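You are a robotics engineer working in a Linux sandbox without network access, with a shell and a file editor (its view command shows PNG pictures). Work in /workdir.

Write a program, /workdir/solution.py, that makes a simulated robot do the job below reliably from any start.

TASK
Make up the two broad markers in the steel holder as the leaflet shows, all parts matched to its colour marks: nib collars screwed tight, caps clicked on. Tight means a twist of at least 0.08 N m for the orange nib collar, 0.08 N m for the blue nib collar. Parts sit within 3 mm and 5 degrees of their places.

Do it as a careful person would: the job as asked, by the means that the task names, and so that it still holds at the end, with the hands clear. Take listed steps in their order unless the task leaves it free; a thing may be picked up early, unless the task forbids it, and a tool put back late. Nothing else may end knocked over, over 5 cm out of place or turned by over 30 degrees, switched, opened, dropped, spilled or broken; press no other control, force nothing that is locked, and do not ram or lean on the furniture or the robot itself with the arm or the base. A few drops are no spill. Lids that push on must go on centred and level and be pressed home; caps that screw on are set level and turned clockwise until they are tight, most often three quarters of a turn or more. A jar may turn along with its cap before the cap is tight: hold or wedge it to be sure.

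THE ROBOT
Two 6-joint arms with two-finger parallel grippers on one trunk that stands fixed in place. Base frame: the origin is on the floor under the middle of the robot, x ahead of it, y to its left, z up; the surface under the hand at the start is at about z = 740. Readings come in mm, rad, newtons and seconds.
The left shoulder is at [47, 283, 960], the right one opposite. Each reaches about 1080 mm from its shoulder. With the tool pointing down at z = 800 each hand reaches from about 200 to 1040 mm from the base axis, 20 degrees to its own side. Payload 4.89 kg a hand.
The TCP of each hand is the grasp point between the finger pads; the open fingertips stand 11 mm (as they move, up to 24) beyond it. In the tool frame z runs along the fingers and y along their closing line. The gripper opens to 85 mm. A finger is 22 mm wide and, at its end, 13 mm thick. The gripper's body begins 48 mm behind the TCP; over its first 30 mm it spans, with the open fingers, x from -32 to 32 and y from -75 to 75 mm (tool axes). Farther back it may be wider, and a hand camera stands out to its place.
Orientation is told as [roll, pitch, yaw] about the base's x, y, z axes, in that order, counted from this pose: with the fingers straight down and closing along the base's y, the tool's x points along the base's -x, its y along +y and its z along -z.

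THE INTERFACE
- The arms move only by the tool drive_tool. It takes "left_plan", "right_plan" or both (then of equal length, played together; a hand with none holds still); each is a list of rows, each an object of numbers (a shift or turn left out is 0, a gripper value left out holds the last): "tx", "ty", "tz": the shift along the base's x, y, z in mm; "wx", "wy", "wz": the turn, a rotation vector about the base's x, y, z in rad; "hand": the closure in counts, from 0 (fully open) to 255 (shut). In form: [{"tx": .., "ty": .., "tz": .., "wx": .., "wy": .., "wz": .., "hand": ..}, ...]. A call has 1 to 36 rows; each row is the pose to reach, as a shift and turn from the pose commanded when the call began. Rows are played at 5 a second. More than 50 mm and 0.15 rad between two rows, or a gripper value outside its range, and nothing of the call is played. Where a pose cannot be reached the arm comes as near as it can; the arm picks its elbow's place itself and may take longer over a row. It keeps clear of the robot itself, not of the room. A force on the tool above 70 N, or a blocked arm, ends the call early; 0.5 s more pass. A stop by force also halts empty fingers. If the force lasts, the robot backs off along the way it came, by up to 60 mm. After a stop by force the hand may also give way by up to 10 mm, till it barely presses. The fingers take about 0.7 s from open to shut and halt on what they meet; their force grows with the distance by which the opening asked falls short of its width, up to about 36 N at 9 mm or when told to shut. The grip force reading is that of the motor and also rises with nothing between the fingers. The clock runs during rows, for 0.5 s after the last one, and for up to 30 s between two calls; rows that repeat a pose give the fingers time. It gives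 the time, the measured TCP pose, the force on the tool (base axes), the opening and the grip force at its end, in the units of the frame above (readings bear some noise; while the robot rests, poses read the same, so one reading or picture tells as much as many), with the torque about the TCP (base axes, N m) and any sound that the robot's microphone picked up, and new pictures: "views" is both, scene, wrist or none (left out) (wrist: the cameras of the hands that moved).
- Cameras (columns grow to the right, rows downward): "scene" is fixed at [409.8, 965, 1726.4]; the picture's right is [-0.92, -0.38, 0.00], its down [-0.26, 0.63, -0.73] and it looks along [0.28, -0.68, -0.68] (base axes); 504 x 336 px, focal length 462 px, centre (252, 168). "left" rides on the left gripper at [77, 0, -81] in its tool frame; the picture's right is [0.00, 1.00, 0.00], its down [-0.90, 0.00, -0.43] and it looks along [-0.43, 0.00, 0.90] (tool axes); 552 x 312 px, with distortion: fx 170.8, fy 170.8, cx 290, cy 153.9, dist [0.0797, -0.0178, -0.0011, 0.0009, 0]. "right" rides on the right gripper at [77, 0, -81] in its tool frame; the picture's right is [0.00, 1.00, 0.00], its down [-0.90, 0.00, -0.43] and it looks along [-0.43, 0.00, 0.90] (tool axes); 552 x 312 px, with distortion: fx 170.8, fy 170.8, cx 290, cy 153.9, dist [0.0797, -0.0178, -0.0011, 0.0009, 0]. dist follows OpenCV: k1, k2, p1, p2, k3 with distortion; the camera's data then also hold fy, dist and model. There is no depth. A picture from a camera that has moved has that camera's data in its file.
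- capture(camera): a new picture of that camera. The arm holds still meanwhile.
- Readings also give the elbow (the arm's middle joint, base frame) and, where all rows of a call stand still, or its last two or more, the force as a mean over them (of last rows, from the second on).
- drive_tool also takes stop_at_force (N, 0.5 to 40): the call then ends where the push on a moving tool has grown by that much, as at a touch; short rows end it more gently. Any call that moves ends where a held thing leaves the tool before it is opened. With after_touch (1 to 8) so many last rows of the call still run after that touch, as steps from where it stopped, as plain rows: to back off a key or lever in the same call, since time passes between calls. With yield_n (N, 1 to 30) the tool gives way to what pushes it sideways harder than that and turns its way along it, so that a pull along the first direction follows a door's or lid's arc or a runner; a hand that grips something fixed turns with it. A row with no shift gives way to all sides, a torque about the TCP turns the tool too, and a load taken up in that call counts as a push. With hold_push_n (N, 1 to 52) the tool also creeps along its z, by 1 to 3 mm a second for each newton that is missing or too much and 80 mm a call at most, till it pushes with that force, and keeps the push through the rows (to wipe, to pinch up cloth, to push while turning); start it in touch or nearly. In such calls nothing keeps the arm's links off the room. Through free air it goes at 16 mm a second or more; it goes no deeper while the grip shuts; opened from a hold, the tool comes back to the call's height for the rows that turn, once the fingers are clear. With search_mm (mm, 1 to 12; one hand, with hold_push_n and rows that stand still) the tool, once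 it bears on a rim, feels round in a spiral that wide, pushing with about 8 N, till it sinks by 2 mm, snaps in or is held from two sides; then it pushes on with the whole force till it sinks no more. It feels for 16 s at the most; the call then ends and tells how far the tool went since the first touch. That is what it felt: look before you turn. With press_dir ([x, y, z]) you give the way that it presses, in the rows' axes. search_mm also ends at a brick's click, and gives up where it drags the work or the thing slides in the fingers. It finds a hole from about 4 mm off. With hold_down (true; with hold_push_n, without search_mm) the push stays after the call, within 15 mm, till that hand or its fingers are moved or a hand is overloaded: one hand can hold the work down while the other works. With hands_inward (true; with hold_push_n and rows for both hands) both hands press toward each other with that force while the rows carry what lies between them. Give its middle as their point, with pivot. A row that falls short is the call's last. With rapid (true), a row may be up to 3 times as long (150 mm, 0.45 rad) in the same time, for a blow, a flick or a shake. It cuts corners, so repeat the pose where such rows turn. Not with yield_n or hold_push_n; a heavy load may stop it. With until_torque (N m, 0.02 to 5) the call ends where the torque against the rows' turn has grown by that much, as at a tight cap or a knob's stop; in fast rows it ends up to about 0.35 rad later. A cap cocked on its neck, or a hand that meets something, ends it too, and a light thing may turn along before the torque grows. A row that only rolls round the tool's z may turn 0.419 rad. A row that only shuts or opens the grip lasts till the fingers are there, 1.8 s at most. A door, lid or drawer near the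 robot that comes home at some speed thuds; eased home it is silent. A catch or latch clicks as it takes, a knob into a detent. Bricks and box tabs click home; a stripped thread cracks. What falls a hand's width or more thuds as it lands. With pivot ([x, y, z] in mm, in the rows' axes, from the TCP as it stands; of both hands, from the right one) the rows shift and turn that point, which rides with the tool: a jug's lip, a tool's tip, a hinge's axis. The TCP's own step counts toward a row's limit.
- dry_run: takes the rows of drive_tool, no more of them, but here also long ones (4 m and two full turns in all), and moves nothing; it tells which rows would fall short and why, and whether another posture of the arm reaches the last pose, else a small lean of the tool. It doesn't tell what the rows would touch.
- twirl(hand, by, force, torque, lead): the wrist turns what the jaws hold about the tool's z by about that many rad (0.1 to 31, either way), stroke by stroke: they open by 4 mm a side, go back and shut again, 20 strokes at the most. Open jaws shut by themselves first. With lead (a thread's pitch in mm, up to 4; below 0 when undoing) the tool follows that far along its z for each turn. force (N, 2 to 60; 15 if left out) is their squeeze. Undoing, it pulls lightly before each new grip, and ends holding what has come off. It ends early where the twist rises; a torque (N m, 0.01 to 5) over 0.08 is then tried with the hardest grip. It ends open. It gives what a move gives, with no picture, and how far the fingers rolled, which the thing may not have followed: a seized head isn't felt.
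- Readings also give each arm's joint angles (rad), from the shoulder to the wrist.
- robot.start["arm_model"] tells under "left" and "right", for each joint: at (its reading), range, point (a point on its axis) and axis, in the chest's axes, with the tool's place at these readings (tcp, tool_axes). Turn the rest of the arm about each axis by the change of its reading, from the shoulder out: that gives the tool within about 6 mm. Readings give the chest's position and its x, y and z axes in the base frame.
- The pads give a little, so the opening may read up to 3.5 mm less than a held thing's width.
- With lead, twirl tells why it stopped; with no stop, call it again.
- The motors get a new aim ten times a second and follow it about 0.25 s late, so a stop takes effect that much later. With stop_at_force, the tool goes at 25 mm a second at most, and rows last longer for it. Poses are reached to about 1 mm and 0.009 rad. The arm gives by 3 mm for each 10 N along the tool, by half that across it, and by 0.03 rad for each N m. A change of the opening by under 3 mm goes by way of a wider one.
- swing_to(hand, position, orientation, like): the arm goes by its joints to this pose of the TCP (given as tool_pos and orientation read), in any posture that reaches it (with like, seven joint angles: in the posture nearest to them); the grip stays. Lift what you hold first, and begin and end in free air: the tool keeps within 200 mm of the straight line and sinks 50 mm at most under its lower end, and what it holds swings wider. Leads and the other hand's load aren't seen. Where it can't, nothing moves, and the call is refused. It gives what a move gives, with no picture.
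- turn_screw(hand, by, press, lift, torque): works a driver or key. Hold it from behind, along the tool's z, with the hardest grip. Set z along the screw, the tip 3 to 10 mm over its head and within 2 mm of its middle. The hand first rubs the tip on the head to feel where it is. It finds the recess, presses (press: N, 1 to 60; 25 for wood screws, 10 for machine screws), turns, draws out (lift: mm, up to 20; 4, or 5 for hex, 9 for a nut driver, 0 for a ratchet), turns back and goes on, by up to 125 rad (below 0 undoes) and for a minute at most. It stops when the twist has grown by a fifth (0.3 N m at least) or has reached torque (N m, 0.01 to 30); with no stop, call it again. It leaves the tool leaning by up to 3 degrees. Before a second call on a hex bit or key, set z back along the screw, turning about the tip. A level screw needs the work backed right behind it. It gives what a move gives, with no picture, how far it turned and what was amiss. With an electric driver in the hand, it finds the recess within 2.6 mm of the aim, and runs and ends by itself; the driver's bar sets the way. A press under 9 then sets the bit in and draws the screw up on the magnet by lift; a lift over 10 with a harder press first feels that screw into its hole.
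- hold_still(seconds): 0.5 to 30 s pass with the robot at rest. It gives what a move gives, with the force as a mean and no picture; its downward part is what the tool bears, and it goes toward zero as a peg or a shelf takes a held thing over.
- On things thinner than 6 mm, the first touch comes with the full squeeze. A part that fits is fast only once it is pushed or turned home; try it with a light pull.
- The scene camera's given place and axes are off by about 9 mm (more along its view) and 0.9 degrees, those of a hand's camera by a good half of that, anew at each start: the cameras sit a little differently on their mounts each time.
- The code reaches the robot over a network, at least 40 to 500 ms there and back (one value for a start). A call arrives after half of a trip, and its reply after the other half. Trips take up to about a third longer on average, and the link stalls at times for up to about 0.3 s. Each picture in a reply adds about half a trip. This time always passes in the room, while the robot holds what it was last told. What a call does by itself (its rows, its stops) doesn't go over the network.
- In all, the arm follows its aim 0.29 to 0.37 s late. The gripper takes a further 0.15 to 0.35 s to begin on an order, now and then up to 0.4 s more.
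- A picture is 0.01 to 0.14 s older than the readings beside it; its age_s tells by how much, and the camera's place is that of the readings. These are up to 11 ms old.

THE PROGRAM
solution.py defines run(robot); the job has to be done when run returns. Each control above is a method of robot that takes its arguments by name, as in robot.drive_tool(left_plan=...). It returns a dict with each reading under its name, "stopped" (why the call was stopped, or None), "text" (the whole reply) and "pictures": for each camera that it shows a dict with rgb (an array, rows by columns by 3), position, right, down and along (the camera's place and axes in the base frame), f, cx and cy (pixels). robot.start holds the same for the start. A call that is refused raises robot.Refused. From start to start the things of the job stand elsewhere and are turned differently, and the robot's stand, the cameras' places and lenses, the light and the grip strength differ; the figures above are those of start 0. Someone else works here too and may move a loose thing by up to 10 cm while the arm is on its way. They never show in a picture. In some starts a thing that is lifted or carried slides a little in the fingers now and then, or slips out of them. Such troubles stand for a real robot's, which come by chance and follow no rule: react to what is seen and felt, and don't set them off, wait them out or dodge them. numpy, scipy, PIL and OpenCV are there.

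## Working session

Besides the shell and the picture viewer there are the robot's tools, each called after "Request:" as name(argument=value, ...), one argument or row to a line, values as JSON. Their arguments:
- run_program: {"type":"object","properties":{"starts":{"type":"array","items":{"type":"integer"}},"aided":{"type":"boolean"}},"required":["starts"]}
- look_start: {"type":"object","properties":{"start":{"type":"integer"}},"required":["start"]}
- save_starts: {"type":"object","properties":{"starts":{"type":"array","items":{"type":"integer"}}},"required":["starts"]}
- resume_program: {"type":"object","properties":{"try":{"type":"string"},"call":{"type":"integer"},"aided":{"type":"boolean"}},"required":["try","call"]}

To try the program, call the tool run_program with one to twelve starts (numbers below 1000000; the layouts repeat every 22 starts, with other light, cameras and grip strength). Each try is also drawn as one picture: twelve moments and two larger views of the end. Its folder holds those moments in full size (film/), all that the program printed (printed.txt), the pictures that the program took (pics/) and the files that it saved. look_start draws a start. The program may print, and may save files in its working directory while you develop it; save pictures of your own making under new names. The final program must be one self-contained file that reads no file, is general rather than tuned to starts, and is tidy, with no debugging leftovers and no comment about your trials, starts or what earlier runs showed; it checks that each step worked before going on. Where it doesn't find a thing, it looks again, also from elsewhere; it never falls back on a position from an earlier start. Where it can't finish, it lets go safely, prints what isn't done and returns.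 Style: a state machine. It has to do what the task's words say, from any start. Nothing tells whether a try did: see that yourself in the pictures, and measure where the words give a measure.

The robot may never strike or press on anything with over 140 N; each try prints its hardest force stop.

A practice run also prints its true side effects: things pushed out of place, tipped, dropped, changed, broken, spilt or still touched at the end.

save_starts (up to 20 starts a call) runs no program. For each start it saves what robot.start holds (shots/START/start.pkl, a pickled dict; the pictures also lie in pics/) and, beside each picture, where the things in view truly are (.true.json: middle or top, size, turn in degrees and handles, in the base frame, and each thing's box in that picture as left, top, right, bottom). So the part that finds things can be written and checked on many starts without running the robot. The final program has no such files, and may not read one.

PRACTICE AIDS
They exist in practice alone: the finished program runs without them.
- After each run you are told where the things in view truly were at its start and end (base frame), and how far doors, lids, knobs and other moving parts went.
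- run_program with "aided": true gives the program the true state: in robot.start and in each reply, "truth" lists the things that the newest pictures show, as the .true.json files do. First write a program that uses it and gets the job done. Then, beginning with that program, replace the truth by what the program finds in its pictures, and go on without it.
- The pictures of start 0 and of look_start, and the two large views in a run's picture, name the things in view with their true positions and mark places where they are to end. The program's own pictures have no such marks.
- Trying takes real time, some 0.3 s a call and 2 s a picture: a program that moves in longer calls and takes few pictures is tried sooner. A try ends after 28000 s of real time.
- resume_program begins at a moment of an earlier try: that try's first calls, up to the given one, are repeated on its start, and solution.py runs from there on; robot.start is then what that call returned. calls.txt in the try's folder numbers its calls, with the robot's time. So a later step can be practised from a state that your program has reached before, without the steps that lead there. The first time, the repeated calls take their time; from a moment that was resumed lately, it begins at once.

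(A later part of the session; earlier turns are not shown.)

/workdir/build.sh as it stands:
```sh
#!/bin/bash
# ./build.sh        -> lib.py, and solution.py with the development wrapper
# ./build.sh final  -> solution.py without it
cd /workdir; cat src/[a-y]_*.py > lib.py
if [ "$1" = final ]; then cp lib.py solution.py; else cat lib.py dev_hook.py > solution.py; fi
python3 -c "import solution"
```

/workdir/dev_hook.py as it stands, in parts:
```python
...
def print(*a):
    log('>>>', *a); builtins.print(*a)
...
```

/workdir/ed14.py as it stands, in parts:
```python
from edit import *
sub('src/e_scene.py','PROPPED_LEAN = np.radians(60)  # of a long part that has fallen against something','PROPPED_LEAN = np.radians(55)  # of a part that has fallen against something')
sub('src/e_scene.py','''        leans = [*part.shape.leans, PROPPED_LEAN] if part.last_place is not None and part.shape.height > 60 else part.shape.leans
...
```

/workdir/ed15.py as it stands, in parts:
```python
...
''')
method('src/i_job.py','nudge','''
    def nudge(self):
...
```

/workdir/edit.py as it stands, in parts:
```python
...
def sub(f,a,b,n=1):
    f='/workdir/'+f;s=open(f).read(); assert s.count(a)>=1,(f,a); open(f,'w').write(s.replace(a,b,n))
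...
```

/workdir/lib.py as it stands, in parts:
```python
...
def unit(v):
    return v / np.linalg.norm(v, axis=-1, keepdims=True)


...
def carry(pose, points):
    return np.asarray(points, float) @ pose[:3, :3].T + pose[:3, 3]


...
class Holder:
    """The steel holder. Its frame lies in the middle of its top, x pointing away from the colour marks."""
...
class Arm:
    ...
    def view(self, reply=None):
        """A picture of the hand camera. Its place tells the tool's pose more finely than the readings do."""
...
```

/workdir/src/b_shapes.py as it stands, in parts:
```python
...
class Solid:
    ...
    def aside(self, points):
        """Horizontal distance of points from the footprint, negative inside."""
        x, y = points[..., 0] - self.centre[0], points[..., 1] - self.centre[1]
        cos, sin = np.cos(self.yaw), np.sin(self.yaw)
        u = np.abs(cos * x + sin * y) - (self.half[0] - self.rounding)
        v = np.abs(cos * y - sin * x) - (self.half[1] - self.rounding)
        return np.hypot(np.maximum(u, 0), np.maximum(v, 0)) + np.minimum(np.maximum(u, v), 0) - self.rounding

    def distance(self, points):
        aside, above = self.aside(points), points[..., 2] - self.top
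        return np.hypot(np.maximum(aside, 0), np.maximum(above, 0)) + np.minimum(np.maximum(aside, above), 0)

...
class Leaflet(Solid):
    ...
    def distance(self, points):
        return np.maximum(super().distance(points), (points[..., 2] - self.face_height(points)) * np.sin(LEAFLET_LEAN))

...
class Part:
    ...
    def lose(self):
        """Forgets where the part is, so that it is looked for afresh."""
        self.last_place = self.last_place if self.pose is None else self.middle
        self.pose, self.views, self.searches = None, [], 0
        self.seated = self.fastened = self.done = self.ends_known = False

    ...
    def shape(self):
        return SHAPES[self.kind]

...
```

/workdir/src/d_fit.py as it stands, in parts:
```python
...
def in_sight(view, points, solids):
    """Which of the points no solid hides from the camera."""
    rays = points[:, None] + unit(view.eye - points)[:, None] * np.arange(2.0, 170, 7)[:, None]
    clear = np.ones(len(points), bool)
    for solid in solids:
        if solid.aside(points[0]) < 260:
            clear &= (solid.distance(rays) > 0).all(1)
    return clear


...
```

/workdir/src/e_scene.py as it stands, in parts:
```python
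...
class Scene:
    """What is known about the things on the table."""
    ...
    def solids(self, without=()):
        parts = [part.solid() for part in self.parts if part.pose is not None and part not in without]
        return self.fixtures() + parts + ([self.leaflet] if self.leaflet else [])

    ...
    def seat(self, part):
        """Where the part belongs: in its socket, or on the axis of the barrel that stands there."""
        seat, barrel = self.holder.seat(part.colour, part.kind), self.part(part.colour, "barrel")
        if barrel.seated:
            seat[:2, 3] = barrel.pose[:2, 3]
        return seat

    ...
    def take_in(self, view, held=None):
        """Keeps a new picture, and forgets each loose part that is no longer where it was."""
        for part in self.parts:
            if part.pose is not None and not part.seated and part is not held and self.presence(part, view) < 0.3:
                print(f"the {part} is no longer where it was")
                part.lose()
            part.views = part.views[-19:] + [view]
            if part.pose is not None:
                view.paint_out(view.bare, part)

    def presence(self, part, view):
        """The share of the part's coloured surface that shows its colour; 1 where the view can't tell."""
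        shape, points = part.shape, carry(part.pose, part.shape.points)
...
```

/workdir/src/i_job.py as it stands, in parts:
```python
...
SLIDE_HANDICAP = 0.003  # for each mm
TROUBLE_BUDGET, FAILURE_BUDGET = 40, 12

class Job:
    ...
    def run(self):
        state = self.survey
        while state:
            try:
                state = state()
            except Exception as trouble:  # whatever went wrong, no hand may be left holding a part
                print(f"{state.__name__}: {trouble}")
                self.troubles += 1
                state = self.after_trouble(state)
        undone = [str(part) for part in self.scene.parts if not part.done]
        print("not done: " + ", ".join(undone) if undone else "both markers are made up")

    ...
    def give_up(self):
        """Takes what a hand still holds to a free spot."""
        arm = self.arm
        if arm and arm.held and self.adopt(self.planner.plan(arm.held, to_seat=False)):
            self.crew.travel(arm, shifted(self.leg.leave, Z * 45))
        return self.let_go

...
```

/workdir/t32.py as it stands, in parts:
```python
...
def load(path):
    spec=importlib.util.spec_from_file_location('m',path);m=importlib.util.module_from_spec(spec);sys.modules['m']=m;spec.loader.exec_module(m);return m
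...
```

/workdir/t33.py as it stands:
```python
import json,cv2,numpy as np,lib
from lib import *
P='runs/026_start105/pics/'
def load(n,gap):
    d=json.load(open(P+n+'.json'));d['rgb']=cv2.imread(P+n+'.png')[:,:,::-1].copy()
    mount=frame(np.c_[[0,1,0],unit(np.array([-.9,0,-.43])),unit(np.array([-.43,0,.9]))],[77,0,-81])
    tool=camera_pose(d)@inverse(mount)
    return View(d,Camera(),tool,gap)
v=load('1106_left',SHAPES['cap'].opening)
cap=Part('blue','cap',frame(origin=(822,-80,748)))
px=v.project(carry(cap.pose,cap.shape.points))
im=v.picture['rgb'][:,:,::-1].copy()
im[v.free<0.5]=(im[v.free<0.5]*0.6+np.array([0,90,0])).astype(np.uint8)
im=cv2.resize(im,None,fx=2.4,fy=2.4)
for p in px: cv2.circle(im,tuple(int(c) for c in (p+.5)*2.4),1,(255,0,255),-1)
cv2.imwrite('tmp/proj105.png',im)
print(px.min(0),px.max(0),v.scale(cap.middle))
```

View /workdir/tmp/proj105.png

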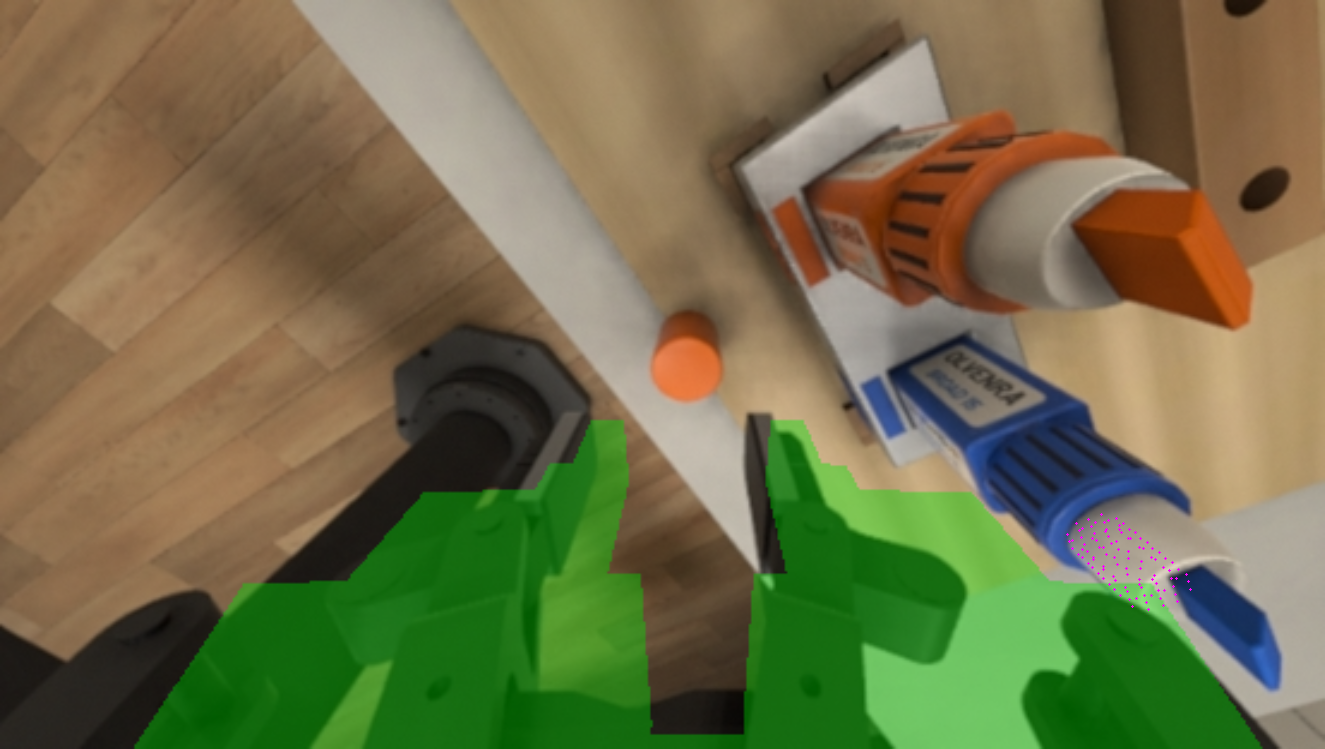

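```bash
cd /workdir && sed -n 44,211p src/b_shapes.py
```

```text
    boxes = finger + [((low[0], -high[1], low[2]), (high[0], -low[1], high[2]), *rest) for low, high, *rest in finger]
    spheres = []
    for low, high, spacing, radius in boxes + [(np.add(low, 4), np.add(high, -4), 19, 8) for low, high in BODY_BOXES]:
        grid = lattice(*(np.linspace(a, b, 2 + int((b - a) / spacing)) for a, b in zip(low, high)))
        shell = grid[(np.isclose(grid, low) | np.isclose(grid, high)).any(1)]
        spheres.append(np.c_[shell, np.full(len(shell), radius)])
    return np.vstack(spheres)


class Shape:
    """One kind of part: convex pieces stacked from the foot up, in the part's colour or white."""

    def __init__(self, pieces, width, seat, entry, play, hold, labels=(), square=False, leans=(0, 90)):
        self.pieces, self.labels, self.width, self.square = pieces, labels, width, square
        self.seat, self.entry, self.play, self.hold, self.leans = seat, entry, play, hold, np.radians(leans)
        self.opening = width + OPENING_SPARE
        self.corners = np.vstack([corners for corners, _ in pieces])
        self.height = self.corners[:, 2].max()
        self.middle = np.array([0, 0, self.height / 2])
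        self.sample_surface(6.5 if width > 20 else 4.5)

    def sample_surface(self, spacing):
        """Spreads points over the outside, with normals, colours and weights that favour small pieces."""
        planes = [ConvexHull(corners).equations for corners, _ in self.pieces]

        def depths(points):
            return [np.c_[points, np.ones(len(points))] @ piece.T for piece in planes]

        across = np.arange(-3, 4) * spacing
        grid = lattice(across, across, np.arange(-0.3 * spacing, self.height + spacing, spacing))
        found = []
        for (_, coloured), piece, depth in zip(self.pieces, planes, depths(grid)):
            near = np.abs(depth.max(1)) <= spacing / 2 + 1e-6
            normals = piece[depth[near].argmax(1), :3]
            points = grid[near] - depth[near].max(1)[:, None] * normals
            outside = np.all([depth.max(1) > 0 for depth in depths(points + 0.5 * normals)], 0)
            weight = 1 / outside.sum() ** 0.7 if coloured else 0.5 / outside.sum() ** 0.7
            found.append(np.c_[points, normals, np.full((len(points), 2), (coloured, weight))][outside])
        found = np.vstack(found)
        self.points, self.normals, self.coloured = found[:, :3], found[:, 3:6], found[:, 6] > 0
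        self.weights = found[:, 7] / found[:, 7].sum()
        for label in self.labels:
            self.coloured &= ~np.all((self.points > label.min(0) - 0.5) & (self.points < label.max(0) + 0.5), 1)

    def exposure(self, directions):
        """How much each surface point counts when seen from each of the directions."""
        above = self.points[:, 2] - self.pieces[0][0][-1, 2]
        slopes = directions[:, None, :2] / np.maximum(-directions[:, None, 2:], 1e-3)
        hidden = (above > 0) & (np.linalg.norm(self.points[:, :2] + slopes * above[:, None], axis=2) < self.width / 2)
        return np.maximum(directions @ self.normals.T, 0) * self.weights * ~hidden


def barrel_shape():
    label = np.array([(15.6, -10.1, 32.7), (15.6, 10.1, 32.7), (15.6, 10.1, 75.2), (15.6, -10.1, 75.2)])
    pieces = [(prism(rectangle(15.6, 15.6, 2), OUTLINE_INSET, 80.3), True), (prism(circle(9.7), 80.3, 90), False)]
    labels = [label @ turn(Z * quarter * np.pi / 2).T for quarter in range(4)]
    return Shape(pieces, 32, seat=-28, entry=28, play=20, hold=(34, 80), labels=labels, square=True)


def collar_shape():
    pieces = [(prism(circle(14.2), OUTLINE_INSET, 24.6, circle(14.7)), True),
              (prism(circle(10.9), 24.6, 41.3, circle(10.3)), False),
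              (prism(rectangle(2.8, 7.3), 41.3, 54), True)]
    return Shape(pieces, 30, seat=52, entry=20, play=7.5, hold=(0, 24), leans=(0, 90, 111))


# seat: height of the foot over the holder's top when in place; entry: how far it sinks from the first
# possible touch; play: how far over its seat it may stand once it has gone in; hold: the stretch of
# the axis that the pads may bear on; leans: how it can come to rest
SHAPES = {"barrel": barrel_shape(),
          "cartridge": Shape([(prism(circle(6.3), OUTLINE_INSET, 95.0), True)], 13,
                             seat=-24, entry=86, play=50, hold=(30, 96)),
          "collar": collar_shape(),
          "cap": Shape([(prism(circle(14.7), OUTLINE_INSET, 37), True)], 30,
                       seat=76.4, entry=30, play=3.5, hold=(0, 37))}


@dataclass(eq=False)
class Solid:
    """Something to keep clear of, taken as an upright prism with a rounded rectangular footprint."""
    centre: np.ndarray
    yaw: float
    half: tuple
    top: float
    rounding: float = 0.0

    def aside(self, points):
        """Horizontal distance of points from the footprint, negative inside."""
        x, y = points[..., 0] - self.centre[0], points[..., 1] - self.centre[1]
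        cos, sin = np.cos(self.yaw), np.sin(self.yaw)
        u = np.abs(cos * x + sin * y) - (self.half[0] - self.rounding)
        v = np.abs(cos * y - sin * x) - (self.half[1] - self.rounding)
        return np.hypot(np.maximum(u, 0), np.maximum(v, 0)) + np.minimum(np.maximum(u, v), 0) - self.rounding

    def distance(self, points):
        aside, above = self.aside(points), points[..., 2] - self.top
        return np.hypot(np.maximum(aside, 0), np.maximum(above, 0)) + np.minimum(np.maximum(aside, above), 0)

    def cover(self, points, margin):
        """The height at which points would keep a margin from the solid."""
        return np.where(self.aside(points) < margin, self.top + margin, 0)


class Leaflet(Solid):
    """The leaflet on its stand; its face leans back from the near side of the footprint."""

    def face_height(self, points):
        ahead = (points[..., :2] - self.centre[:2]) @ (np.cos(self.yaw), np.sin(self.yaw)) + self.half[0]
        return self.centre[2] + ahead / np.tan(LEAFLET_LEAN)

    def distance(self, points):
        return np.maximum(super().distance(points), (points[..., 2] - self.face_height(points)) * np.sin(LEAFLET_LEAN))

    def cover(self, points, margin):
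        return np.minimum(super().cover(points, margin), self.face_height(points) + margin / np.sin(LEAFLET_LEAN))


@dataclass(eq=False)
class Part:
    colour: str
    kind: str
    pose: np.ndarray = None
    views: list = field(default_factory=list)  # the pictures since it last moved
    last_place: np.ndarray = None
    seated: bool = False
    fastened: bool = False
    done: bool = False
    ends_known: bool = False
    searches: int = 0
    failures: int = 0

    def __str__(self):
        return f"{self.colour} {self.kind}"

    def lose(self):
        """Forgets where the part is, so that it is looked for afresh."""
        self.last_place = self.last_place if self.pose is None else self.middle
        self.pose, self.views, self.searches = None, [], 0
        self.seated = self.fastened = self.done = self.ends_known = False

    @property
    def shape(self):
        return SHAPES[self.kind]

    @property
    def middle(self):
        return carry(self.pose, self.shape.middle)

    @property
    def axis(self):
        return self.pose[:3, 2]

    @property
    def standing(self):
        return abs(self.axis[2]) > 0.99

    @property
    def lead(self):
        """The level direction along which it lies, or across which it stands."""
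        return unit((self.pose[:3, 0] if self.standing else self.axis) * (1, 1, 0))

    def solid(self):
        corners, yaw = carry(self.pose, self.shape.corners), np.arctan2(self.lead[1], self.lead[0])
        flat = corners @ turn(Z * yaw)
        low, high = flat.min(0), flat.max(0)
        half = (high - low)[:2] / 2
        rounding = half.min() if self.standing and not self.shape.square else 1.0
        return Solid(turn(Z * yaw) @ (low + high) / 2, yaw, half, high[2], rounding)
```

```bash
cd /workdir && cat src/f_arm.py
```

```text
# ---------------------------------------------------------------- the arms

ROW_SHIFT, ROW_TURN, ROWS_PER_CALL = 42.0, 0.12, 34
ROLL_LIMIT, ROLL_RESERVE, REACH_RESERVE = 3.04, 0.05, 4.0
THREAD_PITCH, TIGHT_TORQUE, UNDO_TORQUE = 3.0, 0.18, 0.6


def tool_pose(position, yaw=0.0, lean=(0, 0, 0)):
    return frame(turn(lean) @ turn(Z * yaw) @ TOOL_DOWN, position)


def lean_vectors(*sizes):
    """No lean, and leans of the given sizes in eight directions, as rotation vectors."""
    return [0 * X] + [size * turn(Z * k * np.pi / 4) @ X for size in sizes for k in range(8)]


def lean_and_yaw(tool):
    lean = turn_onto(-Z, tool[:3, 2])
    return lean, turn_vector(turn(-lean) @ tool[:3, :3] @ TOOL_DOWN)[2]


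def blend(start, end, share):
    rotation = turn(turn_vector(end[:3, :3] @ start[:3, :3].T) * share) @ start[:3, :3]
    return frame(rotation, start[:3, 3] + share * (end[:3, 3] - start[:3, 3]))


def apart(start, end):
    """The distance and the angle between two poses."""
    return np.linalg.norm(end[:3, 3] - start[:3, 3]), np.linalg.norm(turn_vector(end[:3, :3] @ start[:3, :3].T))


def paced(poses, speed=1.0):
    """One pose for each row along a chain of poses, starting and ending gently."""
    efforts = [max(shift / ROW_SHIFT, angle / ROW_TURN) + 1e-9 for shift, angle in map(apart, poses, poses[1:])]
    marks = np.r_[0, np.cumsum(efforts)]
    for count in itertools.count(1):
        rates = np.minimum(speed, np.minimum(0.4 * np.arange(1, count + 1), 0.2 * np.arange(count, 0, -1)))
        if rates.sum() >= marks[-1]:
            break
    places = np.interp(np.cumsum(rates) / rates.sum() * marks[-1], marks, np.arange(len(poses)))
    firsts = np.minimum(places.astype(int), len(poses) - 2)
    return [blend(poses[first], poses[first + 1], place - first) for first, place in zip(firsts, places)]


def arched(heights):
    """The lowest profile over the given heights that has no dips."""
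    heights = np.maximum(heights, np.maximum(np.r_[heights[1:], heights[-1]], np.r_[heights[0], heights[:-1]]))
    return np.minimum(np.maximum.accumulate(heights), np.maximum.accumulate(heights[::-1])[::-1])


class Arm:
    """One arm: its readings, its geometry and its moves."""

    def __init__(self, robot, side):
        self.robot, self.side, self.sign, self.camera = robot, side, SIDES[side], Camera()
        start, model = robot.start, robot.start["arm_model"][side]
        chest = frame(np.array(start["chest axes"]).T, start["chest position"])
        self.shoulder, _, _, elbow, forearm_end, knuckle, _ = carry(chest, model["point"])
        tcp = carry(chest, model["tcp"])
        across, along = chest[:3, :3] @ model["axis"][1], chest[:3, :3] @ model["tool_axes"][2]
        self.hand_length = (tcp - knuckle) @ along
        self.wrist_length = np.linalg.norm(tcp - self.hand_length * along - knuckle)
        self.offset = (knuckle - self.shoulder) @ across
        self.upper = np.linalg.norm(np.cross(elbow - self.shoulder, across))
        self.lower = np.linalg.norm(np.cross(forearm_end - elbow, across))
        self.mount, self.bias = None, np.eye(4)
        self.held, self.grip, self.snapped, self.bumped = None, None, False, False
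        self.read(start)
        self.aim = self.pose
        self.home = tool_pose((520, 470 * self.sign, 1010))

    def read(self, reply):
        rotation = Rotation.from_euler("xyz", reply[self.side + "_orientation"]).as_matrix() @ TOOL_DOWN
        self.reading = frame(rotation, reply[self.side + "_tool_pos"])
        self.force, self.gap = np.array(reply[self.side + "_force"]), reply[self.side + "_finger_gap"]
        self.snapped |= any(line.startswith("heard") and "snap" in line for line in reply["text"].splitlines())
        return reply

    @property
    def pose(self):
        return self.reading @ self.bias

    def view(self, reply=None):
        """A picture of the hand camera. Its place tells the tool's pose more finely than the readings do."""
        reply = self.read(reply) if reply else self.send([np.eye(4)], relative=True, views="wrist")
        picture = reply["pictures"][self.side]
        if self.mount is None:
            self.mount = inverse(self.reading) @ camera_pose(picture)
        self.bias = inverse(self.reading) @ camera_pose(picture) @ inverse(self.mount)
        view = View(picture, self.camera, self.pose, self.gap)
        if self.held:
            self.held.pose = view.tool @ self.grip
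            view.paint_out(view.free, self.held)
        return view

    @property
    def parked(self):
        return apart(self.aim, self.home)[0] < 30

    def spheres(self, opening=None):
        """Spheres in the tool's frame that cover the hand and what it holds."""
        gaps = (self.gap, self.gap if opening is None else opening)
        hand = hand_spheres(max(gaps), min(gaps))
        if not self.held:
            return hand
        points = carry(self.grip, np.r_[self.held.shape.corners, self.held.shape.points[::3]])
        return np.r_[hand, np.c_[points, np.full(len(points), 5.0)]]

    def posture(self, tools):
        """For an array of tool poses: the reach to spare, the last joint's angle, and spheres round the links."""
        along = tools[..., :3, 2]
        wrist = tools[..., :3, 3] - self.hand_length * along
        x, y, _ = np.moveaxis(wrist - self.shoulder, -1, 0)
        heading = np.arctan2(y, x) - np.arcsin(np.clip(self.offset / np.hypot(x, y), -1, 1))
        across = np.stack([-np.sin(heading), np.cos(heading), 0 * heading], -1)
        link = np.cross(along, across)
        singular = np.linalg.norm(link, axis=-1) < 0.35
        link = unit(link + 1e-9)
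        knuckle = wrist - self.wrist_length * link
        end = knuckle - self.offset * across
        span = np.linalg.norm(end - self.shoulder, axis=-1, keepdims=True)
        outward = (end - self.shoulder) / span
        forward = (self.upper ** 2 - self.lower ** 2 + span ** 2) / (2 * span)
        rise = np.sqrt(np.maximum(self.upper ** 2 - forward ** 2, 0))
        elbow = self.shoulder + forward * outward + rise * np.cross(outward, across)
        centres = [wrist + 70 * along, wrist, wrist - 40 * along, (wrist + knuckle) / 2,
                   knuckle, knuckle - 30 * link, (knuckle + end) / 2]
        centres += [end + share * (elbow - end) for share in np.arange(6) / 8]
        spare = np.where(singular, -1.0, self.upper + self.lower - REACH_RESERVE - span[..., 0])
        roll = np.arctan2((tools[..., :3, 1] * link).sum(-1), -(tools[..., :3, 0] * link).sum(-1))
        return spare, roll, np.stack(centres, -2)

    def reaches(self, tools):
        spare, roll, _ = self.posture(tools)
        return (spare > 0) & (np.abs(roll) < ROLL_LIMIT - ROLL_RESERVE)

    def row(self, start, pose):
        move = np.r_[pose[:3, 3] - start[:3, 3], turn_vector(pose[:3, :3] @ start[:3, :3].T)]
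        return dict(zip(("tx", "ty", "tz", "wx", "wy", "wz"), map(float, move)))

    def send(self, poses, opening=None, relative=False, **options):
        """One call of drive_tool. Relative poses are corrections that leave the aim as it is."""
        rows = [self.row(np.eye(4) if relative else self.aim, pose) for pose in poses]
        if opening is not None:
            rows[0]["hand"] = int(np.clip((85.2 - opening) / 0.3347, 0, 255))
        reply = self.read(self.robot.drive_tool(**{self.side + "_plan": rows}, **options))
        if reply["stopped"] or "hold_push_n" in options or "out of reach" in reply["text"]:
            self.aim = self.pose
        elif not relative:
            self.aim = poses[-1]
        if self.held and self.gap < 5:
            raise Trouble(f"the {self.held} left the fingers")
        return reply

    def follow(self, poses, opening=None, **options):
        """Plays one pose per row, in as many calls as it takes; returns why it was stopped, if it was."""
        while poses:
            within = [apart(self.aim, pose)[1] < 1.9 for pose in poses[:ROWS_PER_CALL]]
            count = within.index(False) if False in within else len(within)
            reply = self.send(poses[:count] + poses[count - 1:count], opening, **options)
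            if reply["stopped"] or "out of reach" in reply["text"]:
                return reply["stopped"] or "out of reach"
            poses = poses[count:]
        return None

    def move(self, *legs, opening=None, speed=1.0):
        """Moves along chains of poses, slowing down between one chain and the next; by feel after a bump."""
        poses, start = [], self.aim
        for leg in legs:
            poses += paced([start, *leg], speed)
            start = poses[-1]
        stopped = self.follow(poses, opening, **({"stop_at_force": 12} if self.bumped else {}))
        if stopped:
            self.bumped |= "force" in stopped
            raise Trouble(f"the {self.side} arm was stopped: {stopped}")

    def feel(self, target, force, speed=0.12):
        """Moves straight to a pose until something resists; tells whether it touched."""
        return bool(self.follow(paced([self.aim, target], speed), stop_at_force=force))

    def settle(self, target, within=1.0, point=(0, 0, 0)):
        """Goes slowly to a pose near by and corrects by the readings until a point on the tool is in place."""
        if apart(self.aim, target)[0] > 0.5 or apart(self.aim, target)[1] > 0.005:
            self.move([target], speed=0.25)
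        for attempt in range(7):
            error, angle = carry(target, point) - carry(self.pose, point), apart(self.pose, target)[1]
            if np.linalg.norm(error * (1, 1, 0.5)) < within + 0.1 * attempt and angle < 0.015:
                break
            rotation = turn_vector(target[:3, :3] @ self.pose[:3, :3].T) * (angle > 0.008)
            shift = error - np.cross(rotation, target[:3, :3] @ point)
            self.send([frame(turn(0.6 * rotation), 0.6 * shift)], relative=True)

    def relieve(self):
        """Gives way upward and sideways until the tool no longer presses on anything."""
        for _ in range(4):
            force = np.r_[self.force[:2], max(self.force[2], 0)]
            if np.linalg.norm(force) < 2.5:
                break
            self.send([frame(origin=np.clip(force * (0.15, 0.15, 0.3), -3, 8))] * 3, relative=True)
        self.aim = self.pose

    def push(self, force, **options):
        """Presses straight down until a force is borne, then backs off till it barely touches."""
        for _ in range(2):
            self.send([np.eye(4)] * 5, relative=True, hold_push_n=force, press_dir=[0, 0, -1], **options)
            if self.force[2] > force / 2:
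                break
        self.relieve()

    def twirl(self, turns):
        """Screws down what is between the fingers, or undoes it; tells whether it became tight."""
        torque, lead = (TIGHT_TORQUE, THREAD_PITCH) if turns > 0 else (UNDO_TORQUE, -THREAD_PITCH)
        reply = self.robot.twirl(hand=self.side, by=float(2 * np.pi * turns), force=20, torque=torque, lead=lead)
        self.read(reply)
        self.aim = self.pose
        return turns > 0 and "rose to the torque" in reply["text"]

    def set_fingers(self, opening):
        self.held = None
        self.send([np.eye(4)], opening, relative=True)

    def sketches(self, goal):
        """Chains of poses from the present one to the goal, straight or curved, turning either way round."""
        (lean, yaw), (last_lean, last_yaw) = lean_and_yaw(self.aim), lean_and_yaw(goal)
        swing = (last_yaw - yaw + np.pi) % (2 * np.pi) - np.pi
        start, end = self.aim[:3, 3], goal[:3, 3]
        run, nest = end - start, np.array([690.0, 230.0 * self.sign, max(start[2], end[2])])
        # a way is a list of points to pass, each with the share of the turn that is made by then
        ways = [[(start + run / 2, 0.5)], [(nest, 0.0), (nest, 1.0)]]
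        ways += [[(start + share * run + bulge * np.cross(run, Z), share)]
                 for bulge in (0.25, -0.25, 0.55, -0.55) for share in (0.3, 0.7)]
        swings = [swing, swing - 2 * np.pi * np.sign(swing)] if abs(swing) > 0.5 else [swing]
        for way, whole_swing in itertools.product(ways, swings):
            keys = np.array([(*point, share) for point, share in [(start, 0.0), *way, (end, 1.0)]])
            angle, steps = abs(whole_swing) + np.linalg.norm(last_lean - lean), []
            for first, last in zip(keys, keys[1:]):
                count = 2 + int(max(np.linalg.norm((last - first)[:3]) / 15, angle * (last - first)[3] / 0.1))
                steps += list(np.linspace(first, last, count))
            yield np.array([tool_pose(step[:3], yaw + step[3] * whole_swing, lean + step[3] * (last_lean - lean))
                            for step in steps])

    def routes(self, goal, solids, spheres):
        """Chains of poses that lead over the solids from the present place to the goal's, the direct one first.

        A held part is kept as low as the solids allow.
        If all chains are out of reach, the wrist leans back to make up for it."""
        found, margin = False, 40.0 if self.bumped else 16.0
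        for corrections in (0, 4):
            for poses in () if found else self.sketches(goal):
                if self.held:
                    poses[:, 2, 3] = min(self.aim[2, 3], goal[2, 3])
                for correction in range(corrections + 1):
                    if correction:
                        axes = unit(np.cross(poses[:, :3, 2], poses[:, :3, 3] - self.shoulder))
                        angles = np.clip((5 - self.posture(poses)[0]) / self.hand_length, 0, 0.15)
                        poses[:, :3, :3] = Rotation.from_rotvec(axes * angles[:, None]).as_matrix() @ poses[:, :3, :3]
                    poses[:, 2, 3] = arched(poses[:, 2, 3] + self.lifts(poses, spheres, solids, margin))
                spare, roll, _ = self.posture(poses)
                if spare.min() > -2 and np.abs(roll[1:]).max() < ROLL_LIMIT and np.abs(np.diff(roll)).max() < 1:
                    found = True
                    yield list(poses)

    def body(self, tools, spheres):
        """Centres and radii of the spheres of the hand and the links at each of the tool poses."""
        links = self.posture(tools)[2]
        hand = spheres[:, :3] @ np.swapaxes(tools[:, :3, :3], 1, 2) + tools[:, None, :3, 3]
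        return np.concatenate([hand, links], 1), np.r_[spheres[:, 3], np.full(links.shape[1], 52.0)]

    def lifts(self, tools, spheres, solids, margin):
        """How far each of the tool poses must be raised to pass over the solids."""
        centres, radii = self.body(tools, spheres)
        lacks = [(solid.cover(centres, radii + margin) - centres[..., 2]).max(1) for solid in solids]
        return np.max(lacks, 0, initial=0)

    def clearance(self, tools, spheres, solids):
        """The least distance between the arm and the solids at each of the tool poses, up to 30 mm."""
        centres, radii = self.body(tools, spheres)
        least, lowest = np.full(len(tools), 30.0), (centres[..., 2] - radii).min(0)
        for solid in solids:
            low = lowest < solid.top + 30
            if low.any():
                least = np.minimum(least, (solid.distance(centres[:, low]) - radii[low]).min(1))
        return least
```

```bash
cd /workdir && cat src/g_plan.py
```

```text
# ---------------------------------------------------------------- planning

LEAST_CLEARANCE, STEEPEST_LEAN, LEG_COST = 2.4, np.radians(92), 4.0


@functools.cache
def grips_for(kind):
    """Ways to hold a kind of part across its axis: its poses in the tool's frame, and a cost for each."""
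    shape = SHAPES[kind]
    tip, stations = fingertip(shape.width), np.arange(shape.hold[0] + 0.5, shape.hold[1], 1.0)
    grips, costs = [], []
    for degrees in range(-165, 181, 15):
        rotation = turn(Y * np.radians(180 - degrees))
        depths = (0,) if degrees % 180 == 0 else (-5, -2, 1, 4, 7, 10, 14, 19)
        heights = np.arange(shape.hold[0] - 2, shape.hold[1] + 3, 5 if depths[0] else 2)
        for depth, height in itertools.product(depths, heights):
            grip = frame(rotation, Z * (tip - depth) - rotation @ Z * height)
            line = carry(grip, stations[:, None] * Z)
            inside = np.min([11 - np.abs(line[:, 0]), tip - line[:, 2], line[:, 2] - tip + 37], 0)
            surface = carry(grip, shape.points)
            crowded = any(((surface > np.add(low, -4)) & (surface < np.add(high, 4))).all(1).any()
                          for low, high in BODY_BOXES)
            length, bite = (inside > 0).sum(), inside.max()
            if length >= 7 and bite > 2 and not crowded:
                grips.append(grip)
                costs.append((max(24 - length, 0) / 9) ** 2 + (max(8 - bite, 0) / 4) ** 2)
    return np.array(grips), np.array(costs)


def line_up(tool, grip, pose, square):
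    """The tool pose near the given one at which a part held with this grip lies in the pose."""
    held = tool @ grip
    rotation = turn(turn_onto(held[:3, 2], pose[:3, 2])) @ held[:3, :3]
    if square:
        spin = np.arctan2(*(rotation[:, 0] @ pose[:3, :3])[1::-1])
        rotation = rotation @ turn(-Z * ((spin + np.pi / 4) % (np.pi / 2) - np.pi / 4))
    return frame(rotation, pose[:3, 3]) @ inverse(grip)


def between_pads(grip, shape):
    """The nearest grip that flat pads allow: the part's axis lies in the plane midway between them."""
    rotation = turn(Y * np.arctan2(grip[0, 2], grip[2, 2]))
    return frame(rotation, carry(grip, shape.middle) * (1, 0, 1) - rotation @ shape.middle)


def fingertips_behind(part, way):
    """Tool poses that set the shut fingertips low behind a part that is to be pushed a way, the best first."""
    corners = carry(part.pose, part.shape.corners)
    spot = part.middle + (((corners - part.middle) @ way).min() - 17) * way
    spot[2], poses = corners[:, 2].min() + 4, []
    for aside, quarter, lean in itertools.product((0, 5, -5, 11, -11), range(4), lean_vectors(0.18, 0.35, 0.6)):
        yaw, size = np.arctan2(way[1], way[0]) + quarter * np.pi / 2, np.linalg.norm(lean)
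        tips = tool_pose(spot + aside * np.cross(Z, way) + 13 * size * Z, yaw, lean)
        poses.append((4 * size + 0.3 * abs(aside), tips @ frame(origin=-fingertip(0) * Z)))
    return [pose for _, pose in sorted(poses, key=lambda pose: pose[0])]


class Site:
    """A pose of a part, with the cost for each arm and grip to take it there or leave it there.

    Costs start as lower bounds; the clearance is added only for the grips that the search asks about."""

    def __init__(self, pose, shape, grips, arms, solids, lift, rolls=(0,)):
        self.pose, self.arms, self.solids = pose, arms, solids
        self.spheres = hand_spheres(shape.opening, shape.width)
        if shape.square:
            spins = np.arange(4) * np.pi / 2
        elif abs(pose[2, 2]) > 0.99:
            spins = np.arange(24) * np.pi / 12
        else:
            spins = np.arctan2(pose[2, 1], pose[2, 0]) + np.r_[rolls, np.add(rolls, np.pi)]
        self.tools = np.array([pose @ frame(turn(Z * spin)) for spin in spins]) @ np.linalg.inv(grips)[:, None]
        lean = np.arccos(np.clip(-self.tools[..., 2, 2], -1, 1))
        rise_x, rise_y, rise_z, height = np.moveaxis(self.tools[..., 2, :], -1, 0)
        tips, slant = height + fingertip(shape.width) * rise_z - 11 * np.abs(rise_x), np.abs(rise_y)
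        middle = carry(pose, shape.middle)
        below = [solid.top for solid in solids if solid.aside(middle) < 0 and solid.top < pose[2, 3] + 1]
        floor = max(below, default=0)
        usable = (lean < STEEPEST_LEAN) & (slant < 0.26 + max(rolls)) & (tips > floor + LEAST_CLEARANCE)
        raised = self.tools.copy()
        raised[..., 2, 3] += lift
        self.costs = []
        for arm in arms:
            spare, roll, _ = arm.posture(self.tools)
            spare = np.minimum(spare, arm.posture(raised)[0])
            cost = (lean / 0.8) ** 2 + 8 * slant + (np.maximum(25 - spare, 0) / 20) ** 2
            cost += 0.05 * roll ** 2 + np.maximum(np.abs(roll) - 2.3, 0) * 2
            self.costs.append(np.where(usable & (spare > 0) & (np.abs(roll) < ROLL_LIMIT - ROLL_RESERVE), cost, np.inf))
        self.costs = np.array(self.costs)
        self.least, self.checked = self.costs.min(2), np.zeros((len(arms), len(grips)), bool)

    def check(self, arm, grip):
        costs = self.costs[arm, grip]
        possible = np.isfinite(costs)
        clearance = self.arms[arm].clearance(self.tools[grip, possible], self.spheres, self.solids)
        costs[possible] += np.where(clearance > LEAST_CLEARANCE, 3 / np.maximum(clearance - 1.4, 1), np.inf)
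        self.least[arm, grip], self.checked[arm, grip] = costs.min(), True

    def tool(self, arm, grip):
        return self.tools[grip, self.costs[arm, grip].argmin()]


@dataclass
class Leg:
    """One move of a part from where it is to its seat, or to a resting place on the way."""
    arm: Arm
    grip: np.ndarray
    take: np.ndarray
    leave: np.ndarray
    rest: np.ndarray
    cost: float


def cheapest_chain(first, rests, last, grip_costs):
    """The cheapest way from the first site to the last by up to two rests, as (cost, hops).

    Each hop is an arm, a grip and the site that it leads to. With no last site any rest will do."""
    tables = np.array([site.least for site in rests]).reshape(-1, *first.least.shape)
    onward = [last.least if last else tables.min(0, initial=np.inf)]
    choices = [None if last else tables.argmin(0)]
    for _ in range(2 if rests and last else 0):
        totals = tables + (tables + onward[-1] + grip_costs + LEG_COST).min((1, 2))[:, None, None]
        onward.append(totals.min(0))
        choices.append(totals.argmin(0))
    totals = [(first.least + table + grip_costs).min() for table in onward]
    hops, site = [], first
    for level in range(int(np.argmin(totals)), -1, -1):
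        arm, grip = np.unravel_index((site.least + onward[level] + grip_costs).argmin(), site.least.shape)
        site = last if choices[level] is None else rests[choices[level][arm, grip]]
        hops.append((arm, grip, site))
    return min(totals), hops


class Planner:
    """Chooses the arm, the grip and, where one grip won't do, the resting places for a part."""

    def __init__(self, scene, arms):
        self.scene, self.arms = scene, arms

    def resting_poses(self, part):
        scene, shape = self.scene, part.shape
        places = itertools.product(range(-45, 131, 15), [y for y in range(-330, 331, 15) if not 178 < abs(y) < 285])
        places = carry(scene.holder.pose, [(x, y, 0) for x, y in places])
        places[:, 2] = scene.level(places)
        room = np.min([solid.aside(places) for solid in scene.solids([part])[2:]], 0)
        others = [other.pose for other in scene.parts if other is not part and other.pose is not None]
        slots = scene.slots() if part.kind == "cartridge" else []
        poses = [slot for slot in slots if all(apart(other, slot)[0] > 20 for other in others)]
        for arm in self.arms:
            merit = np.minimum(room, 110) - 0.2 * np.linalg.norm(places[:, :2] - (700, 170 * arm.sign), axis=1)
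            merit += scene.random.exponential(10.0 * max(part.failures - 1, 0), len(places))
            place = places[np.where(room > shape.height / 2 + 12, merit, -np.inf).argmax()]
            stands = [] if part.kind == "cartridge" else [(0, 0), (np.pi / 4, 0)][:1 + shape.square]
            for yaw, lean in stands + [(yaw, np.pi / 2) for yaw in np.arange(8) * np.pi / 4]:
                rotation = turn(Z * yaw) @ turn(Y * lean)
                poses.append(frame(rotation, place + (shape.width / 2 * Z - rotation @ shape.middle if lean else 0)))
        return poses

    def plan(self, part, to_seat=True, ignoring=()):
        """The next leg for a part that rests somewhere or is in a hand, or None."""
        shape, solids = part.shape, self.scene.solids([part, *ignoring])
        grips, grip_costs = grips_for(part.kind)
        variety = 2.0 * max(part.failures - 1, 0)  # so that what has failed is not tried over and over
        grip_costs = grip_costs + self.scene.random.exponential(variety, len(grips))
        holding = next((arm for arm in self.arms if arm.held is part), None)
        if holding:
            grips, grip_costs = np.r_[[between_pads(holding.grip, shape)], grips], np.r_[0, grip_costs]
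        first = Site(part.pose, shape, grips, self.arms, solids, 70, rolls=(0, 0.2, -0.2, 0.4, -0.4))
        if holding:
            first.least[:], first.checked[:] = np.inf, True
            first.least[self.arms.index(holding), 0] = 0
        last, cost, hops = None, np.inf, []
        if to_seat:
            seat, near = self.scene.release_pose(part), self.scene.round_seat(part)
            last = Site(seat, shape, grips, self.arms, near, shape.entry + 30)
            cost, hops = self.search(first, [], last, grip_costs)
        if cost > LEG_COST + 3:
            poses = [pose for pose in self.resting_poses(part) if to_seat or holding or apart(pose, part.pose)[0] > 90]
            rests = [Site(pose, shape, grips, self.arms, solids, 70) for pose in poses]
            cost, hops = self.search(first, rests, last, grip_costs)
        if not np.isfinite(cost):
            return None
        arm, grip, site = hops[0]
        rest = None if site is last else site.pose
        return Leg(self.arms[arm], grips[grip], first.tool(arm, grip), site.tool(arm, grip), rest, cost)

    def strokes(self, part):
        """Level shifts that would bring a part into the open, the best first.

        A round part that is pushed sideways may roll away."""
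        points, rolling = carry(part.pose, part.shape.points), not (part.standing or part.shape.square)
        walls = [solid for solid in self.scene.solids([part]) if solid.top > points[:, 2].min() + 3]
        holder, strokes = self.scene.holder, []
        for length, step in itertools.product((40, 70, 100, 130), range(16)):
            shift = length * turn(Z * (holder.place[3] + step * np.pi / 8)) @ X
            end, swept = part.middle + shift, points + np.linspace(0.2, 1, 9)[:, None, None] * shift
            if end[0] > min(holder.place[0] - 80, part.middle[0]):
                jam = -min(min(wall.distance(swept).min() for wall in walls), 0)
                room = np.clip(min(wall.aside(end) for wall in walls) - part.shape.width / 2, 20, 38)
                merit = 2 * room - 1.5 * jam - 0.06 * length - 0.1 * rolling * abs(np.cross(part.lead, shift)[2])
                strokes.append((merit + self.scene.random.exponential(2 * part.failures), shift))
        return [shift for _, shift in sorted(strokes, key=lambda stroke: -stroke[0])]

    def plan_nudge(self, part):
        """An arm, a pose of its shut fingertips behind the part, and the shift that frees the part; or None."""
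        solids, spheres = self.scene.solids([part]), hand_spheres(0, 0)
        for shift in self.strokes(part):
            steps = [70 * Z, *np.linspace(0 * Z, shift, 6)]
            for tool, arm in itertools.product(fingertips_behind(part, unit(shift)), self.arms):
                way = np.array([shifted(tool, step) for step in steps])
                checks = ((way[1:2], solids), (way[1:2], [part.solid()]), (way, solids))
                clear = (arm.clearance(poses, spheres, near).min() > LEAST_CLEARANCE for poses, near in checks)
                if arm.reaches(way).all() and all(clear):
                    return arm, tool, shift
        return None

    @staticmethod
    def search(first, rests, last, grip_costs):
        while True:
            cost, hops = cheapest_chain(first, rests, last, grip_costs)
            starts = [first] + [site for _, _, site in hops]
            pending = [(site, arm, grip) for start, (arm, grip, end) in zip(starts, hops)
                       for site in (start, end) if not site.checked[arm, grip]]
            if not pending or not np.isfinite(cost):
                return cost, hops
            for site, arm, grip in pending:
                if not site.checked[arm, grip]:
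                    site.check(arm, grip)
```

```bash
cd /workdir && cat edit.py && cat > ed17.py <<'E'
from edit import *
sub('d_fit.py','''    rays = points[:, None] + unit(view.eye - points)[:, None] * np.arange(2.0, 170, 7)[:, None]
    clear = np.ones(len(points), bool)
    for solid in solids:
        if solid.aside(points[0]) < 260:
''','''    reach = np.clip(np.linalg.norm(view.eye - points[0]), 10, 420)
    rays = points[:, None] + unit(view.eye - points)[:, None] * np.arange(2.0, reach, 7)[:, None]
    clear = np.ones(len(points), bool)
    for solid in solids:
        if solid.distance(rays[0]).min() < 180:
''')
sub('b_shapes.py','''    last_place: np.ndarray = None
''','''    last_place: np.ndarray = None
    misses: list = field(default_factory=list)  # camera place and own place, whenever a picture failed to show it
''')
sub('e_scene.py','''        """Keeps a new picture, and forgets each loose part that is no longer where it was."""
        for part in self.parts:
            if part.pose is not None and not part.seated and part is not held and self.presence(part, view) < 0.3:
                print(f"the {part} is no longer where it was")
                part.lose()
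''','''        """Keeps a new picture, and forgets each loose part that is no longer where it was.

        A part that was missed from the same viewpoint before, and found again in its place, is only hidden."""
        for part in self.parts:
            if part.pose is not None and not part.seated and part is not held and self.presence(part, view) < 0.3:
                miss = np.r_[view.eye, part.middle]
                if all(np.linalg.norm(miss - earlier) > 20 for earlier in part.misses):
                    print(f"the {part} is no longer where it was")
                    part.misses.append(miss)
                    part.lose()
''')
sub('i_job.py','''TROUBLE_BUDGET, FAILURE_BUDGET = 40, 12''','''STEP_BUDGET, TROUBLE_BUDGET, FAILURE_BUDGET = 600, 40, 12''')
sub('i_job.py','''        state = self.survey
        while state:
            try:
                state = state()
''','''        state, steps = self.survey, 0
        while state:
            steps += 1
            try:
                state = self.give_up() if steps == STEP_BUDGET else state()
''')
E
python3 ed17.py && ./build.sh && cat >> t33.py <<'E'
sc=Scene(); sc.holder=Holder([775,124.5,784,0],1)
for c,y in (('orange',164),('blue',84)):
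    for k in ('barrel','collar'):
        p=sc.part(c,k); p.pose=sc.holder.seat(c,k); p.seated=True
sc.part('blue','cap').pose=cap.pose
print('presence',sc.presence(sc.part('blue','cap'),v), in_sight(v,carry(cap.pose,cap.shape.points),sc.solids([sc.part('blue','cap')])).mean())
E
python3 t33.py; cat t32.py | head -30
```

```text
import re
def sub(f,a,b,n=1):
    f='/workdir/'+f;s=open(f).read(); assert s.count(a)>=1,(f,a); open(f,'w').write(s.replace(a,b,n))
def method(f,name,text):
    """replace a whole def (method or function) by name"""
    f='/workdir/'+f;s=open(f).read()
    m=re.search(r'^( *)def '+name+r'\(.*?(?=\n\n+(?:\1(?:def |@|# ---)|[^\s])|\n*\Z)',s,re.S|re.M); assert m,name
    open(f,'w').write(s[:m.start()]+text.strip('\n')+s[m.end():])
[444.14835655 214.0823553 ] [495.49294178 253.54420302] 0.7071891135362999
# replay a recorded run with two builds and compare the commands
import sys,importlib.util,time,numpy as np
from replay import *
def load(path):
    spec=importlib.util.spec_from_file_location('m',path);m=importlib.util.module_from_spec(spec);sys.modules['m']=m;spec.loader.exec_module(m);return m
m=load(sys.argv[2]);rb=Replay(sys.argv[1],int(sys.argv[3]));out=[]
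def nxt(**kw): out.append(kw);return Replay.next(rb)
rb.drive_tool=rb.twirl=nxt
try: m.Job(rb).run()
except KeyboardInterrupt: pass
pickle.dump(out,open(sys.argv[4],'wb'))Traceback (most recent call last):
  File "/workdir/ed17.py", line 2, in <module>
    sub('d_fit.py','''    rays = points[:, None] + unit(view.eye - points)[:, None] * np.arange(2.0, 170, 7)[:, None]
    ~~~^^^^^^^^^^^^^^^^^^^^^^^^^^^^^^^^^^^^^^^^^^^^^^^^^^^^^^^^^^^^^^^^^^^^^^^^^^^^^^^^^^^^^^^^^^^^^^^^^^^^^^^^^^^^^^
        clear = np.ones(len(points), bool)
        ^^^^^^^^^^^^^^^^^^^^^^^^^^^^^^^^^^
    ...<6 lines>...
            if solid.distance(rays[0]).min() < 180:
            ^^^^^^^^^^^^^^^^^^^^^^^^^^^^^^^^^^^^^^^
    ''')
    ^^^^
  File "/workdir/edit.py", line 3, in sub
    f='/workdir/'+f;s=open(f).read(); assert s.count(a)>=1,(f,a); open(f,'w').write(s.replace(a,b,n))
                      ~~~~^^^
FileNotFoundError: [Errno 2] No such file or directory: '/workdir/d_fit.py'
```

```bash
cd /workdir && sed -i "s/^sub('/sub('src\//; s/min() < 180/min() < 110/" ed17.py && python3 ed17.py && ./build.sh && grep -c "presence" t33.py; cat >> t33.py <<'E'
sc=Scene(); sc.holder=Holder([775,124.5,784,0],1)
for c,y in (('orange',164),('blue',84)):
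    for k in ('barrel','collar'):
        p=sc.part(c,k); p.pose=sc.holder.seat(c,k); p.seated=True
sc.part('blue','cap').pose=cap.pose
print('presence',sc.presence(sc.part('blue','cap'),v), in_sight(v,carry(cap.pose,cap.shape.points),sc.solids([sc.part('blue','cap')])).mean())
E
python3 t33.py; ls runs | grep 020 | head -12; R=$(ls runs | grep 020 | head -1); (time python3 t32.py $R tmp/sol_026.py 90 tmp/a.pkl) 2>&1 | grep -v "^$" | tail -4; (time python3 t32.py $R lib.py 90 tmp/b.pkl) 2>&1 | grep -v "^$" | tail -4
```

```text
0
[444.14835655 214.0823553 ] [495.49294178 253.54420302] 0.7071891135362999
presence 1.0 0.0
020_start34
020_start35
020_start36
020_start37
020_start38
020_start39
020_start40
020_start41
020_start42
020_start43
020_start44
020_start47
IndexError: pop from empty list
real	0m0.746s
user	0m0.765s
sys	0m0.149s
IndexError: pop from empty list
real	0m0.660s
user	0m0.795s
sys	0m0.052s
```

```bash
cd /workdir && df -h /workdir | tail -1; ls runs/020_start34 runs/025_start77; R=025_start77; (time python3 t32.py $R tmp/sol_026.py 70 tmp/a.pkl) 2>&1 | grep -v "^$" | tail -4; (time python3 t32.py $R lib.py 70 tmp/b.pkl) 2>&1 | grep -v "^$" | tail -4; python3 - <<'E'
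import pickle,numpy as np
a,b=[pickle.load(open(f'/workdir/tmp/{x}.pkl','rb')) for x in 'ab']
print(len(a),len(b))
for k,(x,y) in enumerate(zip(a,b)):
    px=x.get('left_plan') or x.get('right_plan');py=y.get('left_plan') or y.get('right_plan')
    d=max(abs(px[-1][c]-py[-1][c]) for c in ('tx','ty','tz'))
    if d>0.2: print(k,round(d,2))
E
```

```text
/dev/vda        252G  2.6G   79G   4% /
runs/020_start34:
calls.txt
film.png
log.txt
printed.txt
rec.pkl
solution.py

runs/025_start77:
calls.txt
film
film.png
log.txt
pics
printed.txt
rec.pkl
solution.py
real	0m22.923s
user	0m25.633s
sys	0m1.740s
real	0m21.119s
user	0m24.767s
sys	0m0.975s
70 70
```

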